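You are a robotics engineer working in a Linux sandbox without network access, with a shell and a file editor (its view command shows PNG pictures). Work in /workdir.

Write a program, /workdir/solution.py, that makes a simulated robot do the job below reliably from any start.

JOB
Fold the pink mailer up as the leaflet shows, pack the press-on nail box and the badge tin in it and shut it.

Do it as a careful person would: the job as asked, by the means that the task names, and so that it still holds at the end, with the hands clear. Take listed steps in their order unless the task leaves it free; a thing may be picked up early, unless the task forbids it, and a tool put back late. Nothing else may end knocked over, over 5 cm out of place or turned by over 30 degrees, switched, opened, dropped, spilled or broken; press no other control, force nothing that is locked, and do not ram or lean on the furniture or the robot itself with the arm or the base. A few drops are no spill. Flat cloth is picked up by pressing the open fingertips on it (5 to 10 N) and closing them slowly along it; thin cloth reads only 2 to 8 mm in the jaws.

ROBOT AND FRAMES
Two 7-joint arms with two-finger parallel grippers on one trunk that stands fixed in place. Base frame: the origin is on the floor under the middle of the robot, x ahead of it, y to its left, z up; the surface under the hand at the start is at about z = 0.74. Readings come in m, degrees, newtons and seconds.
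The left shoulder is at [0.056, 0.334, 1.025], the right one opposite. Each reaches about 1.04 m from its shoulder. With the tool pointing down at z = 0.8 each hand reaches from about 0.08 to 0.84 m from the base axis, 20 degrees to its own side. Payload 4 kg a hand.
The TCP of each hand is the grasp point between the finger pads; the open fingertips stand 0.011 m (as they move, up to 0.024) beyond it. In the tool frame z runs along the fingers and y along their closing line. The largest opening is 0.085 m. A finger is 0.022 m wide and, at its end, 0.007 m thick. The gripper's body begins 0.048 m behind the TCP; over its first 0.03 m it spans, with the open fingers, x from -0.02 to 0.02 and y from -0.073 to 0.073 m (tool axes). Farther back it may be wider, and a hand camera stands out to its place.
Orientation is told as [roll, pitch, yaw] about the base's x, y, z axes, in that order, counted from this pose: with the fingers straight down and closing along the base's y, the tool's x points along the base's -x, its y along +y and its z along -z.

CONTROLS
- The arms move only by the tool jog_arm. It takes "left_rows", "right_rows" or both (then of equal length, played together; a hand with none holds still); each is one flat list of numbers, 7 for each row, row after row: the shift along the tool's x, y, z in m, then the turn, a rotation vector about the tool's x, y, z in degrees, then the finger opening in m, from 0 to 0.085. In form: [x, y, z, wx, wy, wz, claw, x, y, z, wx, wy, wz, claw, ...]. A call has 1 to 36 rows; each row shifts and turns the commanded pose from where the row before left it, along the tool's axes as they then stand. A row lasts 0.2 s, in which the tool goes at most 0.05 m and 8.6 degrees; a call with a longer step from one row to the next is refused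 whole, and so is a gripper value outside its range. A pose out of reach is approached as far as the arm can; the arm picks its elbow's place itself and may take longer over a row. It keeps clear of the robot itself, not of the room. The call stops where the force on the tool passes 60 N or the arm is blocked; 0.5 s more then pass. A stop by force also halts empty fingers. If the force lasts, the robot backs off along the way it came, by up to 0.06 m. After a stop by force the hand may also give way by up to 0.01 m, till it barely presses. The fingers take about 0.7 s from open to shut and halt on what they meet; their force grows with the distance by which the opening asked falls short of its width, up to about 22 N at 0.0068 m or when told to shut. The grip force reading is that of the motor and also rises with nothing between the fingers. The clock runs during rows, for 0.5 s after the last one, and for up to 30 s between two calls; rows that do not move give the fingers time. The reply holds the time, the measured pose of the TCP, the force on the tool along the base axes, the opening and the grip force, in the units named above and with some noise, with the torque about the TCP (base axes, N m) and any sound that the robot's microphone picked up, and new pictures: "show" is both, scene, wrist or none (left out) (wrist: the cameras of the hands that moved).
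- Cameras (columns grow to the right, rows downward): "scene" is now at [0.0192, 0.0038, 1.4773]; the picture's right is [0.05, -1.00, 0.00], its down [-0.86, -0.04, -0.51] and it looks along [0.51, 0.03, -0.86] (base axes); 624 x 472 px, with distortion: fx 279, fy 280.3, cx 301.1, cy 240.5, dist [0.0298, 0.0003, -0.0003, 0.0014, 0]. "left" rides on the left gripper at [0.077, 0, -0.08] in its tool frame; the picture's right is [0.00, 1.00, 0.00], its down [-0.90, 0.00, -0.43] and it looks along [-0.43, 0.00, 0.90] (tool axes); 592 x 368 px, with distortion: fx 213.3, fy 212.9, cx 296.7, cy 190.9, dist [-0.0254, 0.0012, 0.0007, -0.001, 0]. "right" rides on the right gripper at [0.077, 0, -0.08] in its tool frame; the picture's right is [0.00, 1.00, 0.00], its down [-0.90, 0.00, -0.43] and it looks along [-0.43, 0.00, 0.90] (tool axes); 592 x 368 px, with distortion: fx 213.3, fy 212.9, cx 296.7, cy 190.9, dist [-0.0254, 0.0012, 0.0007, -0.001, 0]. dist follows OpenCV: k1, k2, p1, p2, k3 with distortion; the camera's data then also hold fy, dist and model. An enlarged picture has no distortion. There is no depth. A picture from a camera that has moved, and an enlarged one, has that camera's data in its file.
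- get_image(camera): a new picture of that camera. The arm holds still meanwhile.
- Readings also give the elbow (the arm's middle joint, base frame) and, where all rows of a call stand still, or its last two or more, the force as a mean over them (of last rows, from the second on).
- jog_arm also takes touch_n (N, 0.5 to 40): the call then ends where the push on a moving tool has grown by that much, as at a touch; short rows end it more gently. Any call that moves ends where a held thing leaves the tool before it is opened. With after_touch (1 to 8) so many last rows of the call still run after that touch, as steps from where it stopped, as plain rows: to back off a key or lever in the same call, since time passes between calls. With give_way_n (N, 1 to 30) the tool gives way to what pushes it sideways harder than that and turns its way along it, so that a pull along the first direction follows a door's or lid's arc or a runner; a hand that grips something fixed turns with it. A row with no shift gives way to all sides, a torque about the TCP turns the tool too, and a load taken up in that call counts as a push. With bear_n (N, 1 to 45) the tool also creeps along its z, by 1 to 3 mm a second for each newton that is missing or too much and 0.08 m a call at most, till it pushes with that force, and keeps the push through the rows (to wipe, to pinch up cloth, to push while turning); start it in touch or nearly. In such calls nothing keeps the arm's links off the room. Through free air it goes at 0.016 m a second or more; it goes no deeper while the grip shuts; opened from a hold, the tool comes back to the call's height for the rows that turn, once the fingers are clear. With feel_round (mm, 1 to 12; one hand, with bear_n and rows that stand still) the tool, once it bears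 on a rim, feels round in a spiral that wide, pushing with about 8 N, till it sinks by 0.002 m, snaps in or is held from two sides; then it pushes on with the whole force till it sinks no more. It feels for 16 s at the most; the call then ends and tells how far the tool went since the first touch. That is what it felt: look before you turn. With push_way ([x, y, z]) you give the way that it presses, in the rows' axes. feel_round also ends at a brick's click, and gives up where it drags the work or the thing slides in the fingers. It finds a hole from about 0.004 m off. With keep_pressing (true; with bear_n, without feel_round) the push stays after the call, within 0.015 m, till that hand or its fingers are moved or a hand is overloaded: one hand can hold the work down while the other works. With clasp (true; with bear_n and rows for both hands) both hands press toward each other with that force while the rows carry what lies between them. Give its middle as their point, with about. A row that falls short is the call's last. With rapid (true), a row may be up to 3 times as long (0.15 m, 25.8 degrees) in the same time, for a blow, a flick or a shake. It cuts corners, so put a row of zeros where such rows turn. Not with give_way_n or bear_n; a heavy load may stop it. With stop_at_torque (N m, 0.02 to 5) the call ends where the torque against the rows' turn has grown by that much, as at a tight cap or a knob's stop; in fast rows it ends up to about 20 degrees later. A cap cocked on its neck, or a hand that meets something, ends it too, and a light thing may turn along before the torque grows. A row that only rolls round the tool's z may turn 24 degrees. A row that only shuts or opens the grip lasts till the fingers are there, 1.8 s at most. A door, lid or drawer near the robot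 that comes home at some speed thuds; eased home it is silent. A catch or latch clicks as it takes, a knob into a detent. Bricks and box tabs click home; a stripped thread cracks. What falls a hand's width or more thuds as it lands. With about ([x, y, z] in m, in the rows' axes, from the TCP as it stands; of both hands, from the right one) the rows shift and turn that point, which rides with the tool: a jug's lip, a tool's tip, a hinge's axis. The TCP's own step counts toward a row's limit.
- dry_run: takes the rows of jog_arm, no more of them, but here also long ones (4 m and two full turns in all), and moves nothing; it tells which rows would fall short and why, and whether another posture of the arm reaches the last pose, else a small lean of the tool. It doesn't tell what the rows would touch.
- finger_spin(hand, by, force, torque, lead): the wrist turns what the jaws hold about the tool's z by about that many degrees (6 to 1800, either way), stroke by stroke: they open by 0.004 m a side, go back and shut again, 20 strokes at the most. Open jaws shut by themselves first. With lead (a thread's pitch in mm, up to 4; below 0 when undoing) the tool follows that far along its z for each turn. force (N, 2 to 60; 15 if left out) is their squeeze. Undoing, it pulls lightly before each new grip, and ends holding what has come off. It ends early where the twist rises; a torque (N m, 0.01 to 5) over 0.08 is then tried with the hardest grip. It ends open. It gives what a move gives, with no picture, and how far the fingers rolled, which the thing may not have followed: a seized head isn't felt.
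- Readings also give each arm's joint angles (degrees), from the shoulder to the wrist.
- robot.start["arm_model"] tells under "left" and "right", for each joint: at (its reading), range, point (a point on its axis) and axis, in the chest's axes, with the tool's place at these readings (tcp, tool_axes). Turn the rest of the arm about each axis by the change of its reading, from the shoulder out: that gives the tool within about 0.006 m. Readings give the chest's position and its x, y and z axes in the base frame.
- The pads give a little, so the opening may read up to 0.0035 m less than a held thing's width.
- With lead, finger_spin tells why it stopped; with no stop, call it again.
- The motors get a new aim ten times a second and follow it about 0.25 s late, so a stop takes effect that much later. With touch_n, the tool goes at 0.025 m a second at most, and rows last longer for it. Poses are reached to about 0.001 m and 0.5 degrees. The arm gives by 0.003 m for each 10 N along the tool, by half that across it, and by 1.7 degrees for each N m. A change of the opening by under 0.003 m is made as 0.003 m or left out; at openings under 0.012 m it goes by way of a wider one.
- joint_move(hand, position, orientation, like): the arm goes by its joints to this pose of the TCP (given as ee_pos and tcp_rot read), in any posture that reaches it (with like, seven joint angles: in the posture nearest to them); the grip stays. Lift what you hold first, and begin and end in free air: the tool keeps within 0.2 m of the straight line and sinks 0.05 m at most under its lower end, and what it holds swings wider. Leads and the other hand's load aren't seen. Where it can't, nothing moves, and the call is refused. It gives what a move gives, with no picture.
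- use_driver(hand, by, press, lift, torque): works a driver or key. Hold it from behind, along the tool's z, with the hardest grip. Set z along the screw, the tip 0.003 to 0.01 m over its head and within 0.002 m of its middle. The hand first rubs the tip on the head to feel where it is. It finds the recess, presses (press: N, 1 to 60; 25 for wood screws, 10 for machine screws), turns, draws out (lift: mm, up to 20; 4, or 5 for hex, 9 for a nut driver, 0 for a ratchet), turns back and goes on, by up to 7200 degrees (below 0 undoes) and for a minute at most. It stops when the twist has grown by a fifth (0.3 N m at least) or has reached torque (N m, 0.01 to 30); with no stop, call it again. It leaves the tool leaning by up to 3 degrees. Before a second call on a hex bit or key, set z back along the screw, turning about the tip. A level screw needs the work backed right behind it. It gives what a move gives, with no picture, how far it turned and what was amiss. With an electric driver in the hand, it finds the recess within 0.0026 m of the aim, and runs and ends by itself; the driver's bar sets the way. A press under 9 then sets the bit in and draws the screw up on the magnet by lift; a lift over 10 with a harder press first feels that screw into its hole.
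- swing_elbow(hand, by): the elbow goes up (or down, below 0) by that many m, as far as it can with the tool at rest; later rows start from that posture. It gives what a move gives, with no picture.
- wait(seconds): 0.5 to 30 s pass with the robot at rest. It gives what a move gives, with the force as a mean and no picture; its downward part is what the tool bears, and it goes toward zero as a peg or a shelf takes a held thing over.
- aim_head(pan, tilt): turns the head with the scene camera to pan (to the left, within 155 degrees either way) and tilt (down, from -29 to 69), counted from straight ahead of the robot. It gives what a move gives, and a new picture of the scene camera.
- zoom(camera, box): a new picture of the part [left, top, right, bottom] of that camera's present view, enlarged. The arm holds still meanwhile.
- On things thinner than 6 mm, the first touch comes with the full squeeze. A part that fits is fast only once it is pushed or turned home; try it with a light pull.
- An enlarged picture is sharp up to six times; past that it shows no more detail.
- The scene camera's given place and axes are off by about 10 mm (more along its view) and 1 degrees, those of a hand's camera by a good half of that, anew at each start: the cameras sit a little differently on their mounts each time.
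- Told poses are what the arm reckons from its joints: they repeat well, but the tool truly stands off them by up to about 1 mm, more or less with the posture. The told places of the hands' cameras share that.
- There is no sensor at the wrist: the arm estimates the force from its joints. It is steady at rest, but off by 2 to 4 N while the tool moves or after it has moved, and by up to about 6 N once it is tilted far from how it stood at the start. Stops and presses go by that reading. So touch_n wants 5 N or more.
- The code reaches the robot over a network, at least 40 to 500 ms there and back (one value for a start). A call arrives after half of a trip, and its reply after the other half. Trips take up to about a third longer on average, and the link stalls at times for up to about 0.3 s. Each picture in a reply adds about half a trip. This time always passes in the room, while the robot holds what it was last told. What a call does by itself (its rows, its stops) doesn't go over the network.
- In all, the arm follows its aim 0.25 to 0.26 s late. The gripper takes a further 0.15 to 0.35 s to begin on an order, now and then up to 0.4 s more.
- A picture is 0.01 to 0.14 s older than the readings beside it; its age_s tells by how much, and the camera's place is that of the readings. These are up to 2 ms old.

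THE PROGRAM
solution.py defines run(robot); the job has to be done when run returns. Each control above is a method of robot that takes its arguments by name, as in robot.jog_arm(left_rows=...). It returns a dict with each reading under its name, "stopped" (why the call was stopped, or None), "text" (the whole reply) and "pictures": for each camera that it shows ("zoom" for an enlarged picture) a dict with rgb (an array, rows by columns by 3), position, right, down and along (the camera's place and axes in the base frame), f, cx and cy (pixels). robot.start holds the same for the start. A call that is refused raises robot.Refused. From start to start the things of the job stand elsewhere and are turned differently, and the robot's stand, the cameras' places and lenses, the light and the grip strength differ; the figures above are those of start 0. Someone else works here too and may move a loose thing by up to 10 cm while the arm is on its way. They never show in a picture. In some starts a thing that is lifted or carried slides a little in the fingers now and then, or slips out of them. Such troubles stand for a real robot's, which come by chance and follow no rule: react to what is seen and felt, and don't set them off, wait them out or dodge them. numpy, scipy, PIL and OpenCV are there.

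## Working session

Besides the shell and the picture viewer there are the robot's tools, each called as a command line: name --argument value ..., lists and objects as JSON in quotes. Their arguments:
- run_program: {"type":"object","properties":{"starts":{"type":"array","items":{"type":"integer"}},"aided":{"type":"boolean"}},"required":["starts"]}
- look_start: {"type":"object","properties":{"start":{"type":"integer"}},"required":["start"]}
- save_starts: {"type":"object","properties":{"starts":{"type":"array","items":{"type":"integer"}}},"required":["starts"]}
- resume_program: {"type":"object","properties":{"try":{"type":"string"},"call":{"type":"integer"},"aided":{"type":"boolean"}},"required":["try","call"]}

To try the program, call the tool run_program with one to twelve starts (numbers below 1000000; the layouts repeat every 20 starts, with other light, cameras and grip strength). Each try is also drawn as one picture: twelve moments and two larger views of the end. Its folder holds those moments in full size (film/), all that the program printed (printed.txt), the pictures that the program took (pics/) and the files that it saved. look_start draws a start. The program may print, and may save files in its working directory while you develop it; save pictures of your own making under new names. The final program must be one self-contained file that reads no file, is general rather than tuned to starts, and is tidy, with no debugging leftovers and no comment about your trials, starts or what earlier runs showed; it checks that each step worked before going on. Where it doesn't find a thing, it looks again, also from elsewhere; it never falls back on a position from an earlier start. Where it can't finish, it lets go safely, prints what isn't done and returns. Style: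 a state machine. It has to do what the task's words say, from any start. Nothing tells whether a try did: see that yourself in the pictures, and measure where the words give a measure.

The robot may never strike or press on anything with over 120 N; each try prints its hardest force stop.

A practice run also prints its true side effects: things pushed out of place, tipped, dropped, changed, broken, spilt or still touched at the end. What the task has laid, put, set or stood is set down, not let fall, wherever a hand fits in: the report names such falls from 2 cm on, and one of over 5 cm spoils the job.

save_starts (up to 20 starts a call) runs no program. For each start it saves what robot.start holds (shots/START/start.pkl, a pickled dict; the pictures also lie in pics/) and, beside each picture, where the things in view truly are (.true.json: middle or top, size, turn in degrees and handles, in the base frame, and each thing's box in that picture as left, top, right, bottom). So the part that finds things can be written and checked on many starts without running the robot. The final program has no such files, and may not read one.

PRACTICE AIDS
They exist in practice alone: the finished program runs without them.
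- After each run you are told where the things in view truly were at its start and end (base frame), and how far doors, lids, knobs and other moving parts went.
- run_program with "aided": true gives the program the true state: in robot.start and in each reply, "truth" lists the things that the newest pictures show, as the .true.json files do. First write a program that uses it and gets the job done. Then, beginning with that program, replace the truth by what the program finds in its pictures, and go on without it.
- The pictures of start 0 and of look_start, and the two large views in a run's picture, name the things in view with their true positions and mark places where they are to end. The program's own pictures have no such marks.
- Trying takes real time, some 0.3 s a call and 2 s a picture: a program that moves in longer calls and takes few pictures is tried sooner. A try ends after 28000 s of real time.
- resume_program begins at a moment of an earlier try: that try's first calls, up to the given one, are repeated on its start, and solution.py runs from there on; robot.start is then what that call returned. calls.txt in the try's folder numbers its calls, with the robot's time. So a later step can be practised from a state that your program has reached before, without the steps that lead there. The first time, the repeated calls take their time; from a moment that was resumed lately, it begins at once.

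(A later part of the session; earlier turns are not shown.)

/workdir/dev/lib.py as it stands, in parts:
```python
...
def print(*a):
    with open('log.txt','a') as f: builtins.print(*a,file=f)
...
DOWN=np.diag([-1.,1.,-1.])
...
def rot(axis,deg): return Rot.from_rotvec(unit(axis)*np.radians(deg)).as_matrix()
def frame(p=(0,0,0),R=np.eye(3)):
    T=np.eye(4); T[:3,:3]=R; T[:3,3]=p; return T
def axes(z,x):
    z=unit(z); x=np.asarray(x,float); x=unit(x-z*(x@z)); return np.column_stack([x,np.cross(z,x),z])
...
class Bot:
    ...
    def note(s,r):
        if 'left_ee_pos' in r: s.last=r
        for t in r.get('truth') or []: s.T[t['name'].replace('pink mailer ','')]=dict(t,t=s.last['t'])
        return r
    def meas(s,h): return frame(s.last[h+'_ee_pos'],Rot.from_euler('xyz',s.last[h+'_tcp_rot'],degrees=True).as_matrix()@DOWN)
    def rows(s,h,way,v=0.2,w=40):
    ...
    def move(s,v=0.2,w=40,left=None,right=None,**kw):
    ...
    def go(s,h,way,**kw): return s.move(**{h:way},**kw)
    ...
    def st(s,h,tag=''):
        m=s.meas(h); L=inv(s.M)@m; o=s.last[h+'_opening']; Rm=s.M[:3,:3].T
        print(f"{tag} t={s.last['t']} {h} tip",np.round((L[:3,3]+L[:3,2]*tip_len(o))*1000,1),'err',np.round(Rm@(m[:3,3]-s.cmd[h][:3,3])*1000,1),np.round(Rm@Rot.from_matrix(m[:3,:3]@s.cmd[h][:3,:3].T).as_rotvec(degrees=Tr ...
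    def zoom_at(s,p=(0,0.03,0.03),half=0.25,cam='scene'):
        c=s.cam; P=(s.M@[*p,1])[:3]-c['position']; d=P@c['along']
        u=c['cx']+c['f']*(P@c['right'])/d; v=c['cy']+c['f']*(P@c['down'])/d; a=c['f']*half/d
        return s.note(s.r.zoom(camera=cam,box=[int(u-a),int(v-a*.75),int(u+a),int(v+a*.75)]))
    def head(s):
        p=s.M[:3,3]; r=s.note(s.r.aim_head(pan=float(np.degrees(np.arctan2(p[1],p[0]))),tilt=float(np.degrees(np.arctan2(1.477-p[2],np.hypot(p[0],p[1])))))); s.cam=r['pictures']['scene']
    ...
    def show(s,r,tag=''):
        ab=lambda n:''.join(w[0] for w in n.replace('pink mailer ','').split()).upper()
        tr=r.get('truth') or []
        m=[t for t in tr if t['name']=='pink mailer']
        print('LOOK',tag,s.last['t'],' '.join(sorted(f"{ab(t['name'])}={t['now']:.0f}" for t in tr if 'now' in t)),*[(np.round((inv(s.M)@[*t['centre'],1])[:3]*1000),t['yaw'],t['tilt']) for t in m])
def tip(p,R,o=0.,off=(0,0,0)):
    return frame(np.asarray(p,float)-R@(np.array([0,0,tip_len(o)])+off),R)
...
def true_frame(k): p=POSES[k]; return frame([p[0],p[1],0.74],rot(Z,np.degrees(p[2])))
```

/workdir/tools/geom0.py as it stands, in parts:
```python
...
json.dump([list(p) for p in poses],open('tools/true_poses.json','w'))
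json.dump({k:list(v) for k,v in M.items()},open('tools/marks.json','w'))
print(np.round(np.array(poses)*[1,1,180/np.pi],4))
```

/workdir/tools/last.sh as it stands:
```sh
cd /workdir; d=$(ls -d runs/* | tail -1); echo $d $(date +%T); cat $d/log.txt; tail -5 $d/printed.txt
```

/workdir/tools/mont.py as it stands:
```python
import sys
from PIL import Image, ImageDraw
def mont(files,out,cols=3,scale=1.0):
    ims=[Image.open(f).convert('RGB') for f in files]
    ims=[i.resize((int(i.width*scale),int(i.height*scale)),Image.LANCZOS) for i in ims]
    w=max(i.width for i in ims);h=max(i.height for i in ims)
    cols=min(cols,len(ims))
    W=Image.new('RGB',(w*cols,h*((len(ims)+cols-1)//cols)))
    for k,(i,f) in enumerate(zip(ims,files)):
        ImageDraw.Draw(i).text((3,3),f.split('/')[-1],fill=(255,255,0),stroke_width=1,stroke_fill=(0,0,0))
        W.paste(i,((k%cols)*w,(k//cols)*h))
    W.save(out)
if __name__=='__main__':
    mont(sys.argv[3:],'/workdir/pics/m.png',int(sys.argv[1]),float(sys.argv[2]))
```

run_program --starts '[8]' --aided true

```text
start 8: the program ran to its end; ended at 43 s after 29 calls; force stops 0; side effects: order box is still touched; picture: runs/009_start8/film.png
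truly, at the start (base frame, m): pink mailer middle [0.43, 0.044, 0.741], turned -79.0 degrees; press-on nail box middle [0.503, 0.353, 0.749], turned 23.0 degrees; pink mailer inside top [0.434, 0.045, 0.743], turned -79.0 degrees; badge tin middle [0.524, -0.273, 0.749], turned -112.0 degrees; pink mailer left back ear middle [0.488, 0.169, 0.741], turned to 0.0 degrees (shut 90.0, open 0.0); pink mailer left inner wall middle [0.396, 0.227, 0.741], turned to -0.0 degrees (shut 90.0, open 0.0); pink mailer left wall top middle [0.402, 0.196, 0.741], turned to -0.0 degrees (shut 90.0, open 0.0); pink mailer left lid wing middle [0.569, 0.175, 0.741], turned to 0.0 degrees (shut 90.0, open 0.0); pink mailer left outer wall middle [0.408, 0.164, 0.741], turned to -0.0 degrees (shut 90.0, open 0.0); pink mailer back wall middle [0.51, 0.059, 0.741], turned to -0.0 degrees (shut 90.0, open 0.0); pink mailer left front ear middle [0.332, 0.14, 0.741], turned to -0.0 degrees (shut 90.0, open 0.0); pink mailer right inner wall middle [0.465, -0.139, 0.741], turned to -0.0 degrees (shut 90.0, open 0.0); pink mailer right wall top middle [0.459, -0.108, 0.741], turned to -0.0 degrees (shut 90.0, open 0.0); pink mailer lid middle [0.587, 0.073, 0.741], turned to -0.0 degrees (shut 90.0, open 0.0); pink mailer right outer wall middle [0.453, -0.077, 0.741], turned to -0.0 degrees (shut 90.0, open 0.0); pink mailer right front ear middle [0.373, -0.081, 0.741], turned to -0.0 degrees (shut 90.0, open 0.0)
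truly, at the end (base frame, m): pink mailer middle [0.431, 0.044, 0.741], turned -79.0 degrees; press-on nail box middle [0.503, 0.353, 0.749], turned 23.0 degrees; pink mailer inside top [0.434, 0.045, 0.743], turned -79.0 degrees; badge tin middle [0.524, -0.273, 0.749], turned -112.0 degrees; pink mailer back wall middle [0.51, 0.059, 0.741], turned to 0.0 degrees (shut 90.0, open 0.0); pink mailer front wall middle [0.352, 0.03, 0.741], turned to 0.0 degrees (shut 90.0, open 0.0); pink mailer left outer wall middle [0.408, 0.165, 0.741], turned to 0.0 degrees (shut 90.0, open 0.0); pink mailer left back ear middle [0.488, 0.169, 0.742], turned to 0.0 degrees (shut 90.0, open 0.0); pink mailer left front ear middle [0.332, 0.14, 0.742], turned to 0.0 degrees (shut 90.0, open 0.0); pink mailer left inner wall middle [0.397, 0.227, 0.75], turned to 5.0 degrees (shut 90.0, open 0.0); pink mailer left wall top middle [0.402, 0.196, 0.742], turned to 9.2 degrees (shut 90.0, open 0.0); pink mailer right outer wall middle [0.453, -0.076, 0.741], turned to 0.0 degrees (shut 90.0, open 0.0); pink mailer right back ear middle [0.529, -0.052, 0.742], turned to 0.0 degrees (shut 90.0, open 0.0); pink mailer right front ear middle [0.373, -0.081, 0.742], turned to 0.0 degrees (shut 90.0, open 0.0); pink mailer lid middle [0.587, 0.074, 0.741], turned to -0.0 degrees (shut 90.0, open 0.0); pink mailer right wall top middle [0.459, -0.108, 0.742], turned to -0.0 degrees (shut 90.0, open 0.0)
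truly, parts that move: pink mailer left back ear turns from 90 (shut) to 0 (open) degrees: 0 at the start, 0 to 0 on the way, 0 at the end; pink mailer left inner wall turns from 90 (shut) to 0 (open) degrees: -0 at the start, -0 to 18.3 on the way, 5 at the end; pink mailer left wall top turns from 90 (shut) to 0 (open) degrees: -0 at the start, -0 to 20.1 on the way, 9.2 at the end; pink mailer left lid wing turns from 90 (shut) to 0 (open) degrees: 0 at the start, 0 to 0 on the way, 0 at the end; pink mailer left outer wall turns from 90 (shut) to 0 (open) degrees: -0 at the start, -0 to 1 on the way, 0 at the end; pink mailer back wall turns from 90 (shut) to 0 (open) degrees: -0 at the start, -0 to -0 on the way, 0 at the end; pink mailer left front ear turns from 90 (shut) to 0 (open) degrees: -0 at the start, -0 to -0 on the way, 0 at the end; pink mailer right inner wall turns from 90 (shut) to 0 (open) degrees: -0 at the start, -0 to -0 on the way, -0 at the end
```

```bash
cd /workdir; . tools/last.sh; python3 tools/mont.py 4 0.6 $(ls $d/pics/*zoom.png | tail -12)
```

```text
runs/009_start8 23:57:18
 t=8.9 right tip [-33.    0.7   9.2] err [ 0.6  0.7 14. ] [ 0.2  0.5 -0. ] F [ 5.6 -2.2 25. ] o 0.0
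 t=8.9 left tip [ -34.9 -122.2    0.3] err [ 0.1 -0.7  0.8] [ 0.   0.1 -0. ] F [-0.3 -0.6  0.2] o 0.0
 t=10.1 left tip [ -34.1 -112.6    2.2] err [ 0.9 -2.   2.7] [-0.2 -0.   0.1] F [-1.6 -4.2  5.9] o 0.0
 t=10.1 right tip [-33.    0.7   9.2] err [ 0.6  0.7 14. ] [0.2 0.5 0.1] F [ 5.7 -2.2 25.3] o 0.0
 t=11.4 left tip [ -34.4 -110.5    5. ] err [ 0.6 -0.2  0.9] [ 0.  0. -0.] F [-0.9 -1.5  0.6] o 0.0
LOOK 5 11.4 BW=0 FW=0 L=0 LBE=0 LFE=0 LIW=-0 LOW=0 LWT=-0 RBE=0 RFE=0 ROW=0 RWT=-0 (array([-0., -0.,  1.]), -79.0, 0)
 t=13.2 left tip [ -34.3 -110.2    8.8] err [ 0.7 -0.5  0.2] [0.  0.  0.1] F [-1.1 -1.4  1. ] o 0.0
LOOK 10 13.2 BW=0 FW=0 L=0 LBE=0 LFE=0 LIW=-0 LOW=0 LWT=-0 RBE=0 RFE=0 ROW=0 RWT=-0 (array([-0., -0.,  1.]), -79.0, 0)
LOOK rel 14.9 BW=0 FW=0 L=0 LBE=0 LFE=0 LIW=-0 LOW=0 LWT=-0 RBE=0 RFE=0 ROW=0 RWT=-0 (array([-0., -0.,  1.]), -79.0, 0)
 t=24.4 left tip [-219.9  -23.4    0.3] err [-3.7  0.6  0.8] [-0.   0.4  0.3] F [-8.4  0.7  1.3] o 0.0
 t=25.9 left tip [-216.3  -23.6   20.7] err [-1.9  0.4  1. ] [-0.   0.3  0.2] F [-6.1  0.   1.5] o 0.0
LOOK (10, 0.116) 25.9 BW=0 FW=0 L=-0 LBE=0 LFE=0 LIW=9 LOW=1 LWT=9 RBE=0 RFE=0 ROW=0 RWT=-0 (array([-0., -0.,  1.]), -79.0, 0)
 t=27.7 left tip [-206.6  -23.8   38.7] err [-2.1  0.3  1.2] [-0.1  0.3  0.2] F [-5.9 -0.   2.9] o 0.0
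LOOK (20, 0.111) 27.7 BW=0 FW=0 L=-0 LBE=0 LFE=0 LIW=18 LOW=1 LWT=20 RBE=0 RFE=0 ROW=0 RWT=-0 (array([-0., -0.,  1.]), -79.0, 0)
 t=29.5 left tip [-189.7  -24.    52. ] err [ 0.4 -0.   0.5] [0.  0.  0.1] F [-0.9 -0.6  0.7] o 0.0
LOOK (30, 0.104) 29.5 BW=0 FW=0 L=-0 LBE=0 LFE=0 LIW=5 LOW=0 LWT=9 RBE=0 RFE=0 ROW=0 RWT=-0 (array([-0., -0.,  1.]), -79.0, 0)
 t=32.1 left tip [-173.   -24.    60.2] err [-0.2  0.  -0.4] [-0.1 -0.1  0.1] F [-1.4 -1.5  1. ] o 0.0
LOOK (40, 0.095) 32.1 BW=0 FW=0 L=-0 LBE=0 LFE=0 LIW=5 LOW=0 LWT=9 RBE=0 RFE=0 ROW=0 RWT=-0 (array([-0.,  1.,  1.]), -79.0, 0)
 t=34.0 left tip [-154.7  -24.2   65. ] err [-0.  -0.2  0.3] [0.  0.  0.1] F [-0.8 -1.8  0.3] o 0.0
LOOK (50, 0.085) 34.0 BW=0 FW=0 L=-0 LBE=0 LFE=0 LIW=5 LOW=0 LWT=9 RBE=0 RFE=0 ROW=0 RWT=-0 (array([-0.,  1.,  1.]), -79.0, 0)
LOOK rel 36.0 BW=0 FW=0 L=-0 LBE=0 LFE=0 LIW=5 LOW=0 LWT=9 RBE=0 RFE=0 ROW=0 RWT=-0 (array([-0.,  1.,  1.]), -79.0, 0)
LOOK rel+5 36.0 BW=0 FW=0 L=-0 LBE=0 LFE=0 LIW=5 LOW=0 LWT=9 RBE=0 RFE=0 ROW=0 RWT=-0 (array([-0.,  1.,  1.]), -79.0, 0)
```

View /workdir/pics/m.png

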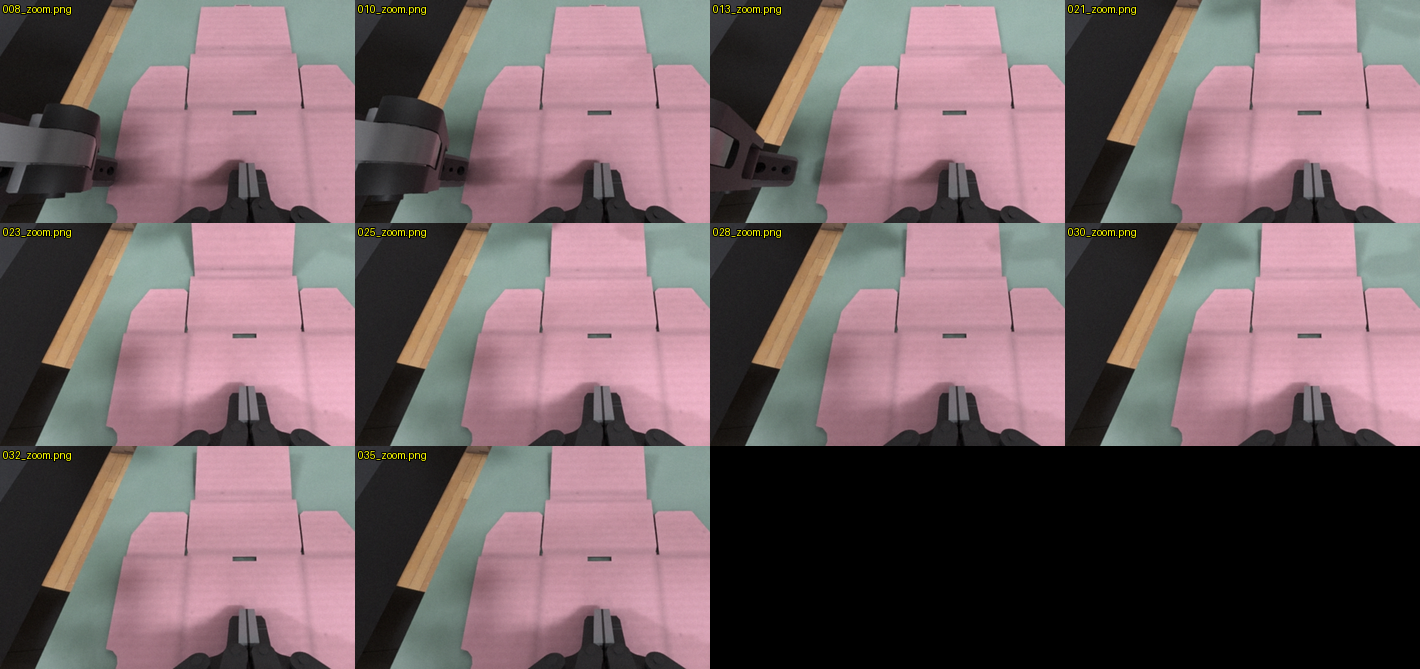

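```bash
cd /workdir; cat > dev/e6.py <<'E'
def run(robot):
    b=Bot(robot); 
    b.move(left=[(frame([0.45,0.3,0.95],DOWN),0.)],right=[(frame([0.45,-0.3,0.95],DOWN),0.)])
    b.M=true_frame(8); b.head()
    Rr=rot(Y,50)@axes(-Z,-X); Rl=axes(-Z,-Y)
    off=np.array([0.011,0,0])*np.sign(-Rr[2,0])
    pic=lambda t:b.show(b.note(robot.zoom(camera='right',box=[0,20,440,290])),t)
    c=-0.0515
    e=lambda a,r,dz=0,u=-0.03:tip([u,c-r*np.cos(np.radians(a)),max(-0.001,-0.001+dz+r*np.sin(np.radians(a)))],Rl,off=(-0.011,0,0))
    b.move(right=[tip([-0.025,0.03,0.02],Rr,off=off)],left=[frame([0,0,0.02])@e(0,0.063)],v=0.15)
    b.move(right=[tip([-0.025,0.03,0.002],Rr,off=off),tip([-0.025,0.028,-0.012],Rr,off=off)],left=[e(0,0.063)],v=0.05); b.st('right'); b.st('left')
    b.go('left',[e(0,0.051)],v=0.03); b.st('left'); b.st('right')
    a0=0
    for a in (5,10,20,30):
        b.go('left',[e((a+a0)/2,0.051),e(a,0.051)]); b.st('left'); pic(str(a)); a0=a
        if a>=10 and b.T['front wall']['now']<3: return
    b.go('left',[e(a,0.07),e(5,0.061)],v=0.1); pic('rel')
    b.go('left',[e(a,0.056,-0.012) for a in range(15,61,9)]); b.st('left');pic('60')
    b.go('left',[e(30,0.07)]); pic('rel')
    for A in (90,105,115):
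        b.go('left',[e(a,0.056,-0.012) for a in np.linspace(A-50,A,6)]); b.st('left');pic(str(A))
        b.go('left',[e(50,0.065)]); pic('rel')
        if A==105:
            b.note(robot.wait(seconds=20)); pic('rel+20')
            b.go('left',[e(a,0.056,-0.012) for a in np.linspace(A-50,A,6)]); b.note(robot.wait(seconds=10)); b.st('left');pic(str(A)+' held 10')
            b.go('left',[e(50,0.065)]); pic('rel')
E
cat dev/lib.py dev/e6.py > solution.py
```

```text
(no output)
```

run_program --starts '[8]' --aided true

```text
start 8: the program ran to its end; ended at 16 s after 11 calls; force stops 0; side effects: order box is still touched; picture: runs/010_start8/film.png
truly, at the start (base frame, m): pink mailer middle [0.43, 0.044, 0.741], turned -79.0 degrees; press-on nail box middle [0.503, 0.353, 0.749], turned 23.0 degrees; pink mailer inside top [0.434, 0.045, 0.743], turned -79.0 degrees; badge tin middle [0.524, -0.273, 0.749], turned -112.0 degrees; pink mailer left back ear middle [0.488, 0.169, 0.741], turned to 0.0 degrees (shut 90.0, open 0.0); pink mailer left inner wall middle [0.396, 0.227, 0.741], turned to -0.0 degrees (shut 90.0, open 0.0); pink mailer left wall top middle [0.402, 0.196, 0.741], turned to -0.0 degrees (shut 90.0, open 0.0); pink mailer left lid wing middle [0.569, 0.175, 0.741], turned to 0.0 degrees (shut 90.0, open 0.0); pink mailer left outer wall middle [0.408, 0.164, 0.741], turned to -0.0 degrees (shut 90.0, open 0.0); pink mailer back wall middle [0.51, 0.059, 0.741], turned to -0.0 degrees (shut 90.0, open 0.0); pink mailer left front ear middle [0.332, 0.14, 0.741], turned to -0.0 degrees (shut 90.0, open 0.0); pink mailer right inner wall middle [0.465, -0.139, 0.741], turned to -0.0 degrees (shut 90.0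, open 0.0); pink mailer right wall top middle [0.459, -0.108, 0.741], turned to -0.0 degrees (shut 90.0, open 0.0); pink mailer lid middle [0.587, 0.073, 0.741], turned to -0.0 degrees (shut 90.0, open 0.0); pink mailer right outer wall middle [0.453, -0.077, 0.741], turned to -0.0 degrees (shut 90.0, open 0.0); pink mailer right front ear middle [0.373, -0.081, 0.741], turned to -0.0 degrees (shut 90.0, open 0.0)
truly, at the end (base frame, m): pink mailer middle [0.432, 0.045, 0.741], turned -80.0 degrees; press-on nail box middle [0.503, 0.353, 0.749], turned 23.0 degrees; pink mailer inside top [0.436, 0.045, 0.743], turned -80.0 degrees; badge tin middle [0.524, -0.273, 0.749], turned -112.0 degrees; pink mailer back wall middle [0.512, 0.059, 0.742], turned to 0.0 degrees (shut 90.0, open 0.0); pink mailer front wall middle [0.353, 0.03, 0.742], turned to 0.1 degrees (shut 90.0, open 0.0); pink mailer left front ear middle [0.334, 0.141, 0.742], turned to 0.0 degrees (shut 90.0, open 0.0); pink mailer left back ear middle [0.49, 0.169, 0.742], turned to 0.0 degrees (shut 90.0, open 0.0); pink mailer left outer wall middle [0.41, 0.165, 0.742], turned to 0.0 degrees (shut 90.0, open 0.0); pink mailer lid middle [0.589, 0.073, 0.742], turned to -0.0 degrees (shut 90.0, open 0.0); pink mailer right back ear middle [0.53, -0.052, 0.742], turned to 0.0 degrees (shut 90.0, open 0.0); pink mailer right outer wall middle [0.454, -0.076, 0.742], turned to 0.0 degrees (shut 90.0, open 0.0); pink mailer left wall top middle [0.404, 0.197, 0.742], turned to -0.0 degrees (shut 90.0, open 0.0); pink mailer right front ear middle [0.375, -0.08, 0.742], turned to 0.0 degrees (shut 90.0, open 0.0); pink mailer left lid wing middle [0.571, 0.175, 0.742], turned to 0.0 degrees (shut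 90.0, open 0.0); pink mailer right wall top middle [0.46, -0.108, 0.742], turned to -0.0 degrees (shut 90.0, open 0.0)
truly, parts that move: pink mailer left back ear turns from 90 (shut) to 0 (open) degrees: 0 at the start, 0 to 0 on the way, 0 at the end; pink mailer left inner wall turns from 90 (shut) to 0 (open) degrees: -0 at the start, -0 to -0 on the way, -0 at the end; pink mailer left wall top turns from 90 (shut) to 0 (open) degrees: -0 at the start, -0 to -0 on the way, -0 at the end; pink mailer left lid wing turns from 90 (shut) to 0 (open) degrees: 0 at the start, 0 to 0 on the way, 0 at the end; pink mailer left outer wall turns from 90 (shut) to 0 (open) degrees: -0 at the start, -0 to -0 on the way, 0 at the end; pink mailer back wall turns from 90 (shut) to 0 (open) degrees: -0 at the start, -0 to -0 on the way, 0 at the end; pink mailer left front ear turns from 90 (shut) to 0 (open) degrees: -0 at the start, -0 to -0 on the way, 0 at the end; pink mailer right inner wall turns from 90 (shut) to 0 (open) degrees: -0 at the start, -0 to -0 on the way, -0 at the end
```

```bash
cd /workdir; . tools/last.sh | sed -E 's/ [A-Z]+=-?0\b//g'
```

```text
runs/010_start8 23:59:56
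 t=9.0 right tip [-31.8  30.   10.6] err [ 0.4  1.9 13.9] [ 0.3  0.8 -0. ] F [ 5.5 -0.7 24.5] o 0.0
 t=9.0 left tip [ -29.8 -125.8   -0.3] err [ 0.2 -0.3  0.7] [ 0.   0.  -0.3] F [-0.4 -1.   0.2] o 0.0
 t=10.4 left tip [ -30.5 -118.9   -0.3] err [-0.4 -5.2  0.7] [-0.6  0.1 -0.1] F [ -0.9 -10.1   4.1] o 0.0
 t=10.4 right tip [-31.8  31.5  10.5] err [ 0.5  3.3 13.8] [ 0.5  0.8 -0.2] F [ 5.3  1.1 24.2] o 0.0
 t=11.7 left tip [ -30.5 -118.4    2.2] err [-0.4 -4.8 -1.3] [-0.6  0.1 -0.1] F [-0.4 -9.3 -0.1] o 0.0
LOOK 5 11.7 FW=2 (array([-1.,  2.,  1.]), -80.0, 0)
 t=13.5 left tip [ -30.7 -118.2    6.4] err [-0.6 -5.2 -1.5] [-0.6  0.2 -0. ] F [-0.6 -7.7 -1.3] o 0.0
LOOK 10 13.5 FW=7 (array([-1.,  2.,  1.]), -80.0, 0)
 t=15.3 left tip [ -30.1 -110.4   16.6] err [-0.1  0.1  0.1] [0.  0.  0.2] F [-0.1 -0.8  0.4] o 0.0
LOOK 20 15.3 (array([-1.,  2.,  1.]), -80.0, 0)
```

```bash
cd /workdir; python3 - <<'E'
s=open('dev/e6.py').read()
s=s.replace("Rl=axes(-Z,-Y)","Rl=rot(X,7)@axes(-Z,-X); o=0.04")
s=s.replace("Rl,off=(-0.011,0,0))","Rl,o,off=(0,o/2*np.sign(-Rl[1,1]),0))").replace("left=[(frame([0.45,0.3,0.95],DOWN),0.)]","left=[(frame([0.45,0.3,0.95],DOWN),0.04)]").replace("max(-0.001,-0.001+","max(-0.0005,-0.0005+")
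s=s.replace("""    b.go('left',[e(a,0.07),e(5,0.061)],v=0.1); pic('rel')
""","""    b.go('left',[e(a,0.07),(e(20,0.11),0.)],v=0.1); pic('rel')
    Rl=rot(X,15)@axes(-Z,-Y)
    e=lambda a,r,dz=0,u=-0.03:tip([u,c-r*np.cos(np.radians(a)),max(0.007,dz+r*np.sin(np.radians(a)))],Rl,off=(-0.011,0,0))
    b.go('left',[e(10,0.08),e(0,0.062)],v=0.1)
""")
open('dev/e6.py','w').write(s)
s=open('dev/lib.py').read()
s=s.replace("for t in tr if 'now' in t)","for t in tr if abs(t.get('now',0))>0.5)")
open('dev/lib.py','w').write(s)
E
cat dev/lib.py dev/e6.py > solution.py
```

```text
(no output)
```

run_program --starts '[8]' --aided true

```text
start 8: the program ran to its end; ended at 18 s after 13 calls; force stops 0; side effects: order box is still touched; picture: runs/011_start8/film.png
truly, at the start (base frame, m): pink mailer middle [0.43, 0.044, 0.741], turned -79.0 degrees; press-on nail box middle [0.503, 0.353, 0.749], turned 23.0 degrees; pink mailer inside top [0.434, 0.045, 0.743], turned -79.0 degrees; badge tin middle [0.524, -0.273, 0.749], turned -112.0 degrees; pink mailer left back ear middle [0.488, 0.169, 0.741], turned to 0.0 degrees (shut 90.0, open 0.0); pink mailer left inner wall middle [0.396, 0.227, 0.741], turned to -0.0 degrees (shut 90.0, open 0.0); pink mailer left wall top middle [0.402, 0.196, 0.741], turned to -0.0 degrees (shut 90.0, open 0.0); pink mailer left lid wing middle [0.569, 0.175, 0.741], turned to 0.0 degrees (shut 90.0, open 0.0); pink mailer left outer wall middle [0.408, 0.164, 0.741], turned to -0.0 degrees (shut 90.0, open 0.0); pink mailer back wall middle [0.51, 0.059, 0.741], turned to -0.0 degrees (shut 90.0, open 0.0); pink mailer left front ear middle [0.332, 0.14, 0.741], turned to -0.0 degrees (shut 90.0,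 open 0.0); pink mailer right inner wall middle [0.465, -0.139, 0.741], turned to -0.0 degrees (shut 90.0, open 0.0); pink mailer right wall top middle [0.459, -0.108, 0.741], turned to -0.0 degrees (shut 90.0, open 0.0); pink mailer lid middle [0.587, 0.073, 0.741], turned to -0.0 degrees (shut 90.0, open 0.0); pink mailer right outer wall middle [0.453, -0.077, 0.741], turned to -0.0 degrees (shut 90.0, open 0.0); pink mailer right front ear middle [0.373, -0.081, 0.741], turned to -0.0 degrees (shut 90.0, open 0.0)
truly, at the end (base frame, m): pink mailer middle [0.432, 0.045, 0.741], turned -80.0 degrees; press-on nail box middle [0.503, 0.353, 0.749], turned 23.0 degrees; pink mailer inside top [0.436, 0.045, 0.743], turned -80.0 degrees; badge tin middle [0.524, -0.273, 0.749], turned -112.0 degrees; pink mailer front wall middle [0.353, 0.03, 0.742], turned to 0.1 degrees (shut 90.0, open 0.0); pink mailer back wall middle [0.511, 0.059, 0.742], turned to 0.0 degrees (shut 90.0, open 0.0); pink mailer left front ear middle [0.334, 0.141, 0.742], turned to 0.0 degrees (shut 90.0, open 0.0); pink mailer left back ear middle [0.489, 0.169, 0.742], turned to 0.0 degrees (shut 90.0, open 0.0); pink mailer left outer wall middle [0.41, 0.165, 0.742], turned to 0.0 degrees (shut 90.0, open 0.0); pink mailer lid middle [0.589, 0.073, 0.742], turned to -0.0 degrees (shut 90.0, open 0.0); pink mailer right back ear middle [0.53, -0.052, 0.742], turned to 0.0 degrees (shut 90.0, open 0.0); pink mailer right outer wall middle [0.454, -0.076, 0.742], turned to 0.0 degrees (shut 90.0, open 0.0); pink mailer left wall top middle [0.404, 0.197, 0.742], turned to -0.0 degrees (shut 90.0, open 0.0); pink mailer right front ear middle [0.374, -0.08, 0.742], turned to 0.0 degrees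 (shut 90.0, open 0.0); pink mailer left lid wing middle [0.57, 0.175, 0.742], turned to 0.0 degrees (shut 90.0, open 0.0); pink mailer right wall top middle [0.459, -0.108, 0.742], turned to -0.0 degrees (shut 90.0, open 0.0)
truly, parts that move: pink mailer left back ear turns from 90 (shut) to 0 (open) degrees: 0 at the start, 0 to 0 on the way, 0 at the end; pink mailer left inner wall turns from 90 (shut) to 0 (open) degrees: -0 at the start, -0 to -0 on the way, -0 at the end; pink mailer left wall top turns from 90 (shut) to 0 (open) degrees: -0 at the start, -0 to -0 on the way, -0 at the end; pink mailer left lid wing turns from 90 (shut) to 0 (open) degrees: 0 at the start, 0 to 0 on the way, 0 at the end; pink mailer left outer wall turns from 90 (shut) to 0 (open) degrees: -0 at the start, -0 to -0 on the way, 0 at the end; pink mailer back wall turns from 90 (shut) to 0 (open) degrees: -0 at the start, -0 to -0 on the way, 0 at the end; pink mailer left front ear turns from 90 (shut) to 0 (open) degrees: -0 at the start, -0 to -0 on the way, 0 at the end; pink mailer right inner wall turns from 90 (shut) to 0 (open) degrees: -0 at the start, -0 to -0 on the way, -0 at the end
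```

```bash
cd /workdir; . tools/last.sh
```

```text
runs/011_start8 00:01:19
 t=8.9 right tip [-31.7  29.7  10.6] err [ 0.6  1.5 13.9] [ 0.6  0.9 -0. ] F [ 5.5 -0.5 24.7] o 0.0
 t=8.9 left tip [-29.7 -95.    2.9] err [ 0.3 -0.3  1. ] [ 0.  -0.   0.3] F [-1.   0.1  2.6] o 0.0396
 t=10.1 left tip [-29.6 -88.8   2.5] err [ 0.4 -5.8  0.5] [-0.7  0.1 -0. ] F [-1.5 -9.7  2. ] o 0.0408
 t=10.1 right tip [-31.7  29.7  10.6] err [ 0.6  1.5 13.9] [0.6 0.9 0.1] F [ 5.4 -0.4 24.7] o 0.0
 t=11.4 left tip [-29.7 -87.9   5.8] err [ 0.3 -5.2 -0.7] [-0.7  0.1 -0. ] F [ -1.  -10.    0.2] o 0.0408
LOOK 5 11.4 FW=3 (array([-0.,  1.,  1.]), -79.0, 0)
 t=13.2 left tip [-29.6 -87.5   9.4] err [ 0.4 -5.3 -1.5] [-0.7  0.2  0.1] F [-2.  -9.5  0.2] o 0.0408
LOOK 10 13.2 FW=7 (array([-0.,  1.,  1.]), -79.0, 0)
 t=15.1 left tip [-30.5 -84.6  17.9] err [-0.5 -4.8 -1.6] [-0.6  0.1  0.1] F [ 0.1 -8.9 -0.5] o 0.0408
LOOK 20 15.1 FW=15 (array([-1.,  2.,  2.]), -80.0, 0)
 t=16.9 left tip [-29.9 -76.3  27.7] err [ 0.1 -0.5  0.3] [ 0.  -0.   0.3] F [-0.2 -1.5  1.6] o 0.0396
LOOK 30 16.9  (array([-1.,  2.,  1.]), -80.0, 0)
```

```bash
cd /workdir; python3 - <<'E'
s=open('dev/e6.py').read()
s=s.replace("Rr=rot(Y,50)@","Rr=rot(Z,20)@rot(Y,60)@")
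i=s.index("    e=lambda"); j=s.index("\n",i)
s=s[:i]+"""    def e(a,r,u=-0.04):
        R=rot(X,-a)@Rl
        return tip([u,c-r*np.cos(np.radians(a)),-0.0005+r*np.sin(np.radians(a))],R,o,off=(0,o/2*np.sign(-Rl[1,1]),0))"""+s[j:]
s=s.replace("(5,10,20,30)","(10,20,30,40)").replace("[e(a,0.07),(e(20,0.11),0.)]","[e(a,0.065),e(a+15,0.085),(tip([-0.03,-0.15,0.07],Rl),0.)]")
open('dev/e6.py','w').write(s)
E
cat dev/lib.py dev/e6.py > solution.py
```

```text
(no output)
```

run_program --starts '[8]' --aided true

```text
start 8: the program ran to its end; ended at 14 s after 9 calls; force stops 0; side effects: order box is still touched; picture: runs/012_start8/film.png
truly, at the start (base frame, m): pink mailer middle [0.43, 0.044, 0.741], turned -79.0 degrees; press-on nail box middle [0.503, 0.353, 0.749], turned 23.0 degrees; pink mailer inside top [0.434, 0.045, 0.743], turned -79.0 degrees; badge tin middle [0.524, -0.273, 0.749], turned -112.0 degrees; pink mailer left back ear middle [0.488, 0.169, 0.741], turned to 0.0 degrees (shut 90.0, open 0.0); pink mailer left inner wall middle [0.396, 0.227, 0.741], turned to -0.0 degrees (shut 90.0, open 0.0); pink mailer left wall top middle [0.402, 0.196, 0.741], turned to -0.0 degrees (shut 90.0, open 0.0); pink mailer left lid wing middle [0.569, 0.175, 0.741], turned to 0.0 degrees (shut 90.0, open 0.0); pink mailer left outer wall middle [0.408, 0.164, 0.741], turned to -0.0 degrees (shut 90.0, open 0.0); pink mailer back wall middle [0.51, 0.059, 0.741], turned to -0.0 degrees (shut 90.0, open 0.0); pink mailer left front ear middle [0.332, 0.14, 0.741], turned to -0.0 degrees (shut 90.0, open 0.0); pink mailer right inner wall middle [0.465, -0.139, 0.741], turned to -0.0 degrees (shut 90.0, open 0.0); pink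 mailer right wall top middle [0.459, -0.108, 0.741], turned to -0.0 degrees (shut 90.0, open 0.0); pink mailer lid middle [0.587, 0.073, 0.741], turned to -0.0 degrees (shut 90.0, open 0.0); pink mailer right outer wall middle [0.453, -0.077, 0.741], turned to -0.0 degrees (shut 90.0, open 0.0); pink mailer right front ear middle [0.373, -0.081, 0.741], turned to -0.0 degrees (shut 90.0, open 0.0)
truly, at the end (base frame, m): pink mailer middle [0.432, 0.045, 0.741], turned -80.0 degrees; press-on nail box middle [0.503, 0.353, 0.749], turned 23.0 degrees; pink mailer inside top [0.436, 0.045, 0.743], turned -80.0 degrees; badge tin middle [0.524, -0.273, 0.749], turned -112.0 degrees; pink mailer back wall middle [0.512, 0.059, 0.742], turned to 0.0 degrees (shut 90.0, open 0.0); pink mailer front wall middle [0.353, 0.031, 0.742], turned to 0.1 degrees (shut 90.0, open 0.0); pink mailer left front ear middle [0.334, 0.141, 0.742], turned to 0.0 degrees (shut 90.0, open 0.0); pink mailer left back ear middle [0.49, 0.169, 0.742], turned to 0.0 degrees (shut 90.0, open 0.0); pink mailer left outer wall middle [0.41, 0.165, 0.742], turned to 0.0 degrees (shut 90.0, open 0.0); pink mailer lid middle [0.589, 0.073, 0.742], turned to -0.0 degrees (shut 90.0, open 0.0); pink mailer right back ear middle [0.53, -0.052, 0.742], turned to 0.0 degrees (shut 90.0, open 0.0); pink mailer right outer wall middle [0.454, -0.076, 0.742], turned to 0.1 degrees (shut 90.0, open 0.0); pink mailer left wall top middle [0.405, 0.197, 0.742], turned to -0.0 degrees (shut 90.0, open 0.0); pink mailer right front ear middle [0.374, -0.08, 0.742], turned to 0.0 degrees (shut 90.0, open 0.0); pink mailer left lid wing middle [0.571, 0.174, 0.742], turned to 0.0 degrees (shut 90.0, open 0.0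); pink mailer right lid wing middle [0.608, -0.029, 0.742], turned to 0.0 degrees (shut 90.0, open 0.0)
truly, parts that move: pink mailer left back ear turns from 90 (shut) to 0 (open) degrees: 0 at the start, 0 to 0 on the way, 0 at the end; pink mailer left inner wall turns from 90 (shut) to 0 (open) degrees: -0 at the start, -0 to -0 on the way, -0 at the end; pink mailer left wall top turns from 90 (shut) to 0 (open) degrees: -0 at the start, -0 to -0 on the way, -0 at the end; pink mailer left lid wing turns from 90 (shut) to 0 (open) degrees: 0 at the start, 0 to 0 on the way, 0 at the end; pink mailer left outer wall turns from 90 (shut) to 0 (open) degrees: -0 at the start, -0 to -0 on the way, 0 at the end; pink mailer back wall turns from 90 (shut) to 0 (open) degrees: -0 at the start, -0 to -0 on the way, 0 at the end; pink mailer left front ear turns from 90 (shut) to 0 (open) degrees: -0 at the start, -0 to -0 on the way, 0 at the end; pink mailer right inner wall turns from 90 (shut) to 0 (open) degrees: -0 at the start, -0 to -0 on the way, -0 at the end
```

```bash
cd /workdir; . tools/last.sh
```

```text
runs/012_start8 00:02:40
 t=8.9 right tip [-29.2  28.6  11.7] err [ 1.2  2.5 13.8] [0.2 1.1 0.2] F [ 6.7 -0.  21.1] o 0.0
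 t=8.9 left tip [-40.1 -95.2   2.8] err [-0.1 -0.4  0.9] [-0.2  0.1  0.2] F [-0.7 -1.7  2.2] o 0.04
 t=10.1 left tip [-40.1 -88.3   2.6] err [-0.1 -5.4  0.6] [-0.6  0.1 -0.1] F [-1.5 -9.5  1.7] o 0.0408
 t=10.1 right tip [-29.3  29.   11.7] err [ 1.1  2.9 13.8] [0.2 1.2 0.1] F [ 6.6  0.6 21.6] o 0.0
 t=11.5 left tip [-40.9 -86.2   6. ] err [-0.8 -4.2 -1.4] [-0.5  0.3 -0.1] F [ -2.9 -10.3   0.3] o 0.0408
LOOK 10 11.5 FW=7 (array([-1.,  2.,  1.]), -80.0, 0)
 t=13.4 left tip [-39.7 -81.1  13.3] err [ 0.2 -1.1  0.9] [-0.2 -0.1 -0.1] F [-1.   0.1  0.4] o 0.0396
LOOK 20 13.4  (array([-1.,  2.,  1.]), -80.0, 0)
```

```bash
cd /workdir; cat > tools/maps.py <<'E'
import pickle,numpy as np,cv2
out=[]
for s in range(20):
    c=pickle.load(open(f'shots/{s}/start.pkl','rb'))['pictures']['scene']
    k=0.003
    ys,xs=np.meshgrid(np.arange(0.6,-0.55,-k),np.arange(0.95,0.1,-k))
    P=(np.stack([xs,ys,0*xs+0.741],-1)-c['position'])@np.column_stack([c['right'],c['down'],c['along']])
    a,b=P[...,0]/P[...,2],P[...,1]/P[...,2]; r=a*a+b*b; d=c['dist']; g=1+d[0]*r+d[1]*r*r
    im=cv2.remap(c['rgb'],(c['cx']+c['f']*a*g).astype('f'),(c['cy']+c['fy']*b*g).astype('f'),cv2.INTER_LINEAR)[...,::-1].copy()
    for x in np.arange(0.2,0.95,0.1):
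        for y in np.arange(-0.5,0.6,0.1): cv2.circle(im,(int((0.6-y)/k),int((0.95-x)/k)),1+(abs(y)<.01 and abs(x-.4)<.01)*2,(255,0,0),-1)
    cv2.putText(im,str(s),(5,20),0,0.7,(0,0,255),2); out.append(im)
cv2.imwrite('pics/m.png',np.vstack([np.hstack(out[i:i+5]) for i in range(0,20,5)]))
E
python3 tools/maps.py
```

```text
(no output)
```

View /workdir/pics/m.png

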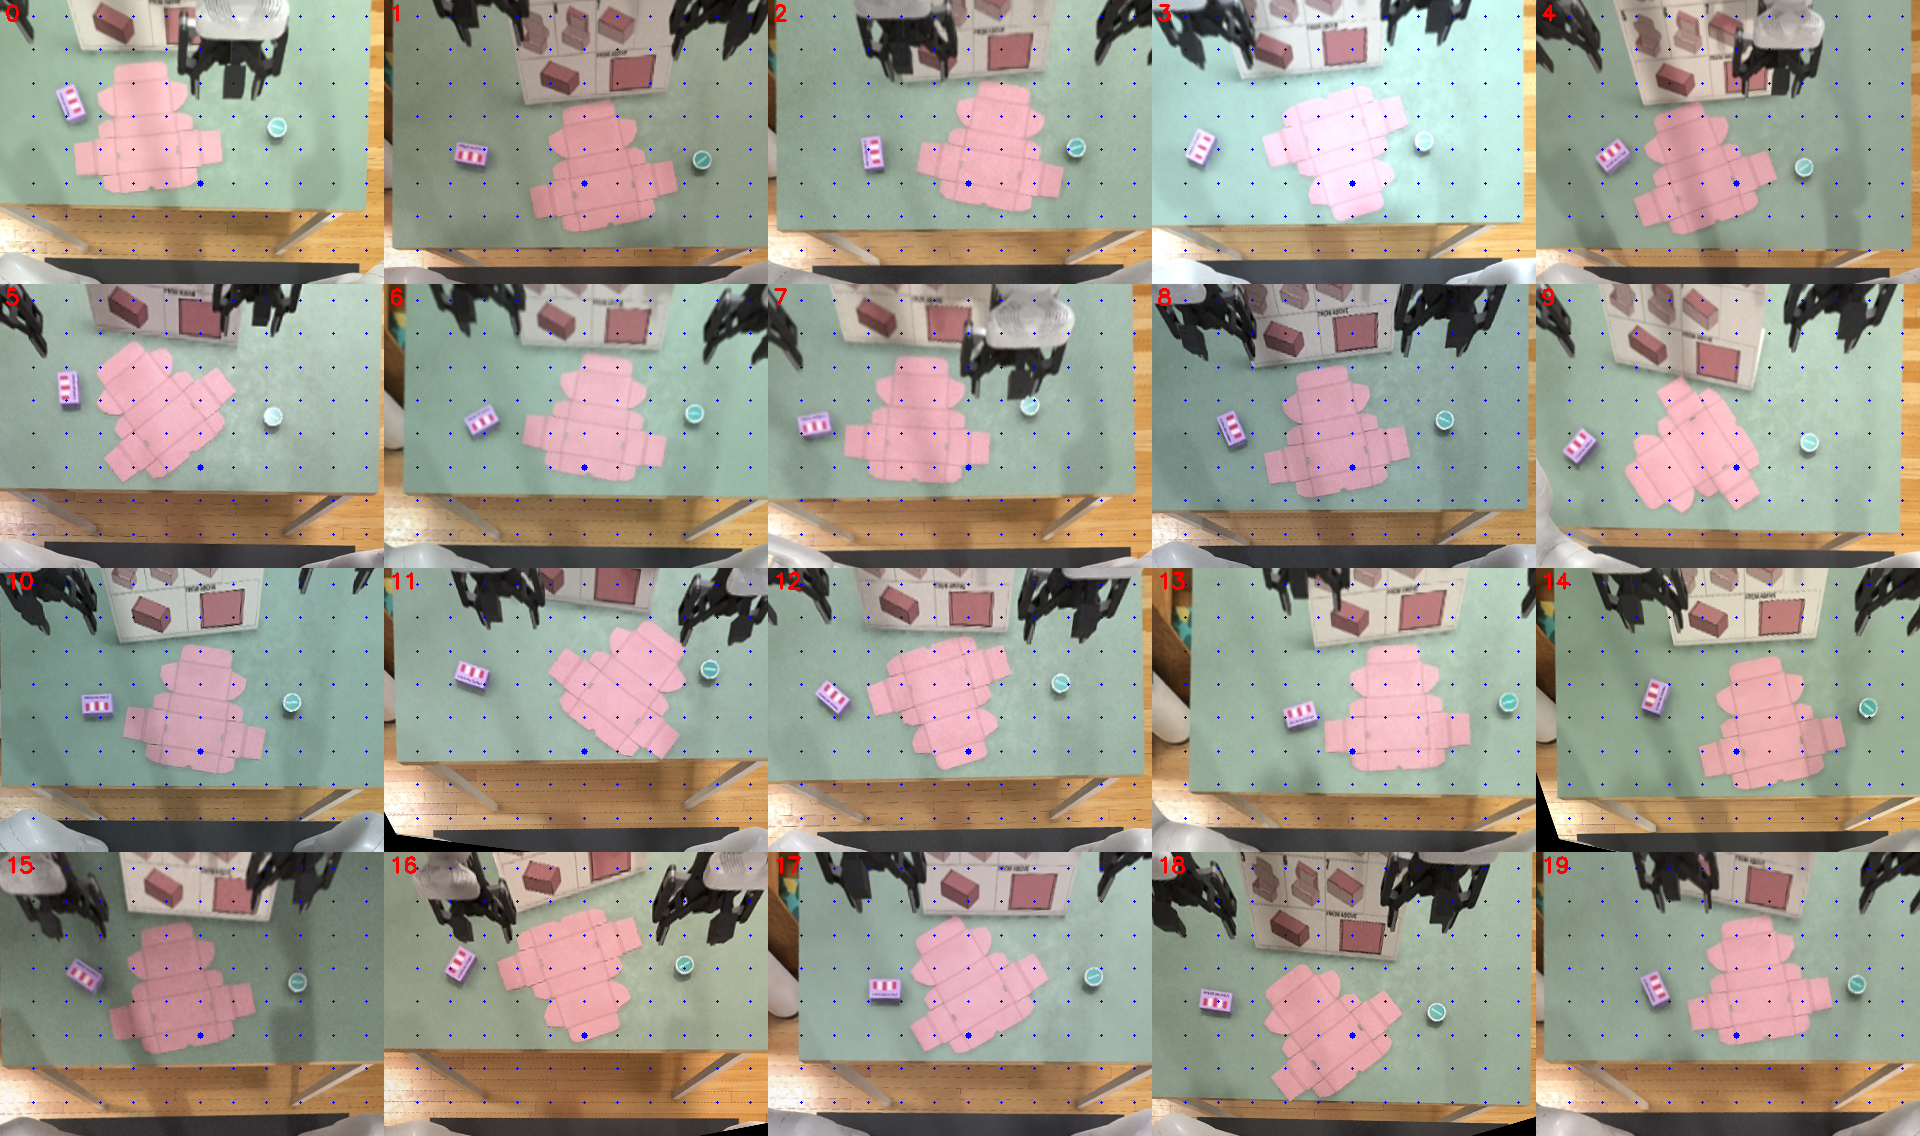

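```bash
cd /workdir; python3 - <<'E'
s=open('dev/lib.py').read()
s=s.replace("        if 'left_ee_pos' in r: s.last=r\n","""        if 'left_ee_pos' in r:
            s.last=r
            with open('joints.txt','a') as f: builtins.print(r['t'],*r['left_joint angles'],*r['right_joint angles'],file=f)
""")
s+='''
MARKS='''+str({k:[round(x,5) for x in v] for k,v in __import__('json').load(open('tools/marks.json')).items()})+'''
def relocate(b,r,flat=False):
    P={}
    for t in r['truth']:
        n=t['name'][12:]
        if t['name']=='pink mailer': P[' c']=t['centre']
        elif 'pivot' in t and (flat or n in('front wall','back wall','left outer wall','right outer wall')): P[n+' p']=t['pivot']
    if len(P)<3: print('relocate: too few',list(P)); return
    f=lambda p:np.concatenate([rot(Z,p[2])[:2,:2]@MARKS[k]+p[:2]-v[:2] for k,v in P.items()])
    p=least_squares(f,[*b.M[:2,3],np.degrees(np.arctan2(b.M[1,0],b.M[0,0]))]).x
    b.M=frame([p[0],p[1],0.74],rot(Z,p[2])); print('mailer at',p,len(P))
'''
open('dev/lib.py','w').write(s)
E
cat > dev/e7.py <<'E'
def run(robot):
    b=Bot(robot); 
    b.move(left=[(frame([0.4,0.3,0.95],DOWN),0.)],right=[frame([0.45,-0.1,0.9],DOWN)])
    b.M=true_frame(8)
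    R=axes(-Z,-Y)
    b.go('right',[tip([0,0.03,0.015],R,0.085)]); b.go('right',[tip([0,0.03,0.0],R,0.085)],v=0.04); b.st('right')
    b.M=frame([0.335,0,0.74],rot(Z,-90))
    b.go('right',[tip([0,0.03,0.0],R,0.085)],v=0.06); b.st('right')
    Rr=rot(Y,45)@axes(-Z,-X); off=np.array([-0.011,0,0])
    b.go('right',[tip([0,0.03,0.04],R,0.085),(tip([0.04,0.0,0.04],Rr,off=off),0.)])
    b.head(); relocate(b,b.zoom_at(),True)
    pic=lambda t:b.show(b.note(robot.zoom(camera='right',box=[0,20,440,290])),t)
    def e(a,r=0.0565,d=0.015,u=-0.05):
        Rl=rot(X,np.interp(a,[0,40,70],[25,20,10]))@axes(-Z,-Y)
        return tip([u,-0.0515-r*np.cos(np.radians(a)),r*np.sin(np.radians(a))],Rl,off=(-0.011,0,-d))
    b.move(right=[tip([0.03,0.0,0.002],Rr,off=off)],left=[frame([0,0,0.04])@e(0,0.065)],v=0.15)
    b.move(right=[tip([0.03,0.0,-0.006],Rr,off=off)],left=[e(0,0.075),e(0,0.06)],v=0.05); b.st('right'); b.st('left')
    b.go('left',[e(a) for a in (0,5,10)]); b.st('left');pic('10')
    b.go('left',[e(a) for a in (15,20)]); b.st('left');pic('20')
    a0=20
    for A in (30,60,90,105,120):
        b.go('left',[e(a) for a in np.linspace(a0,A,7)]); b.st('left');pic(str(A))
        a0=max(0,A-45)
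        b.go('left',[e(a0,0.062)],v=0.05); pic('rel')
        if A==105:
            b.note(robot.wait(seconds=10)); pic('rel+10')
            b.go('left',[e(a) for a in np.linspace(a0,A,6)]); b.note(robot.wait(seconds=10)); b.st('left');pic(str(A)+' held 10')
            b.go('left',[e(a0,0.062)],v=0.05); pic('rel')
E
cat dev/lib.py dev/e7.py > solution.py
```

```text
(no output)
```

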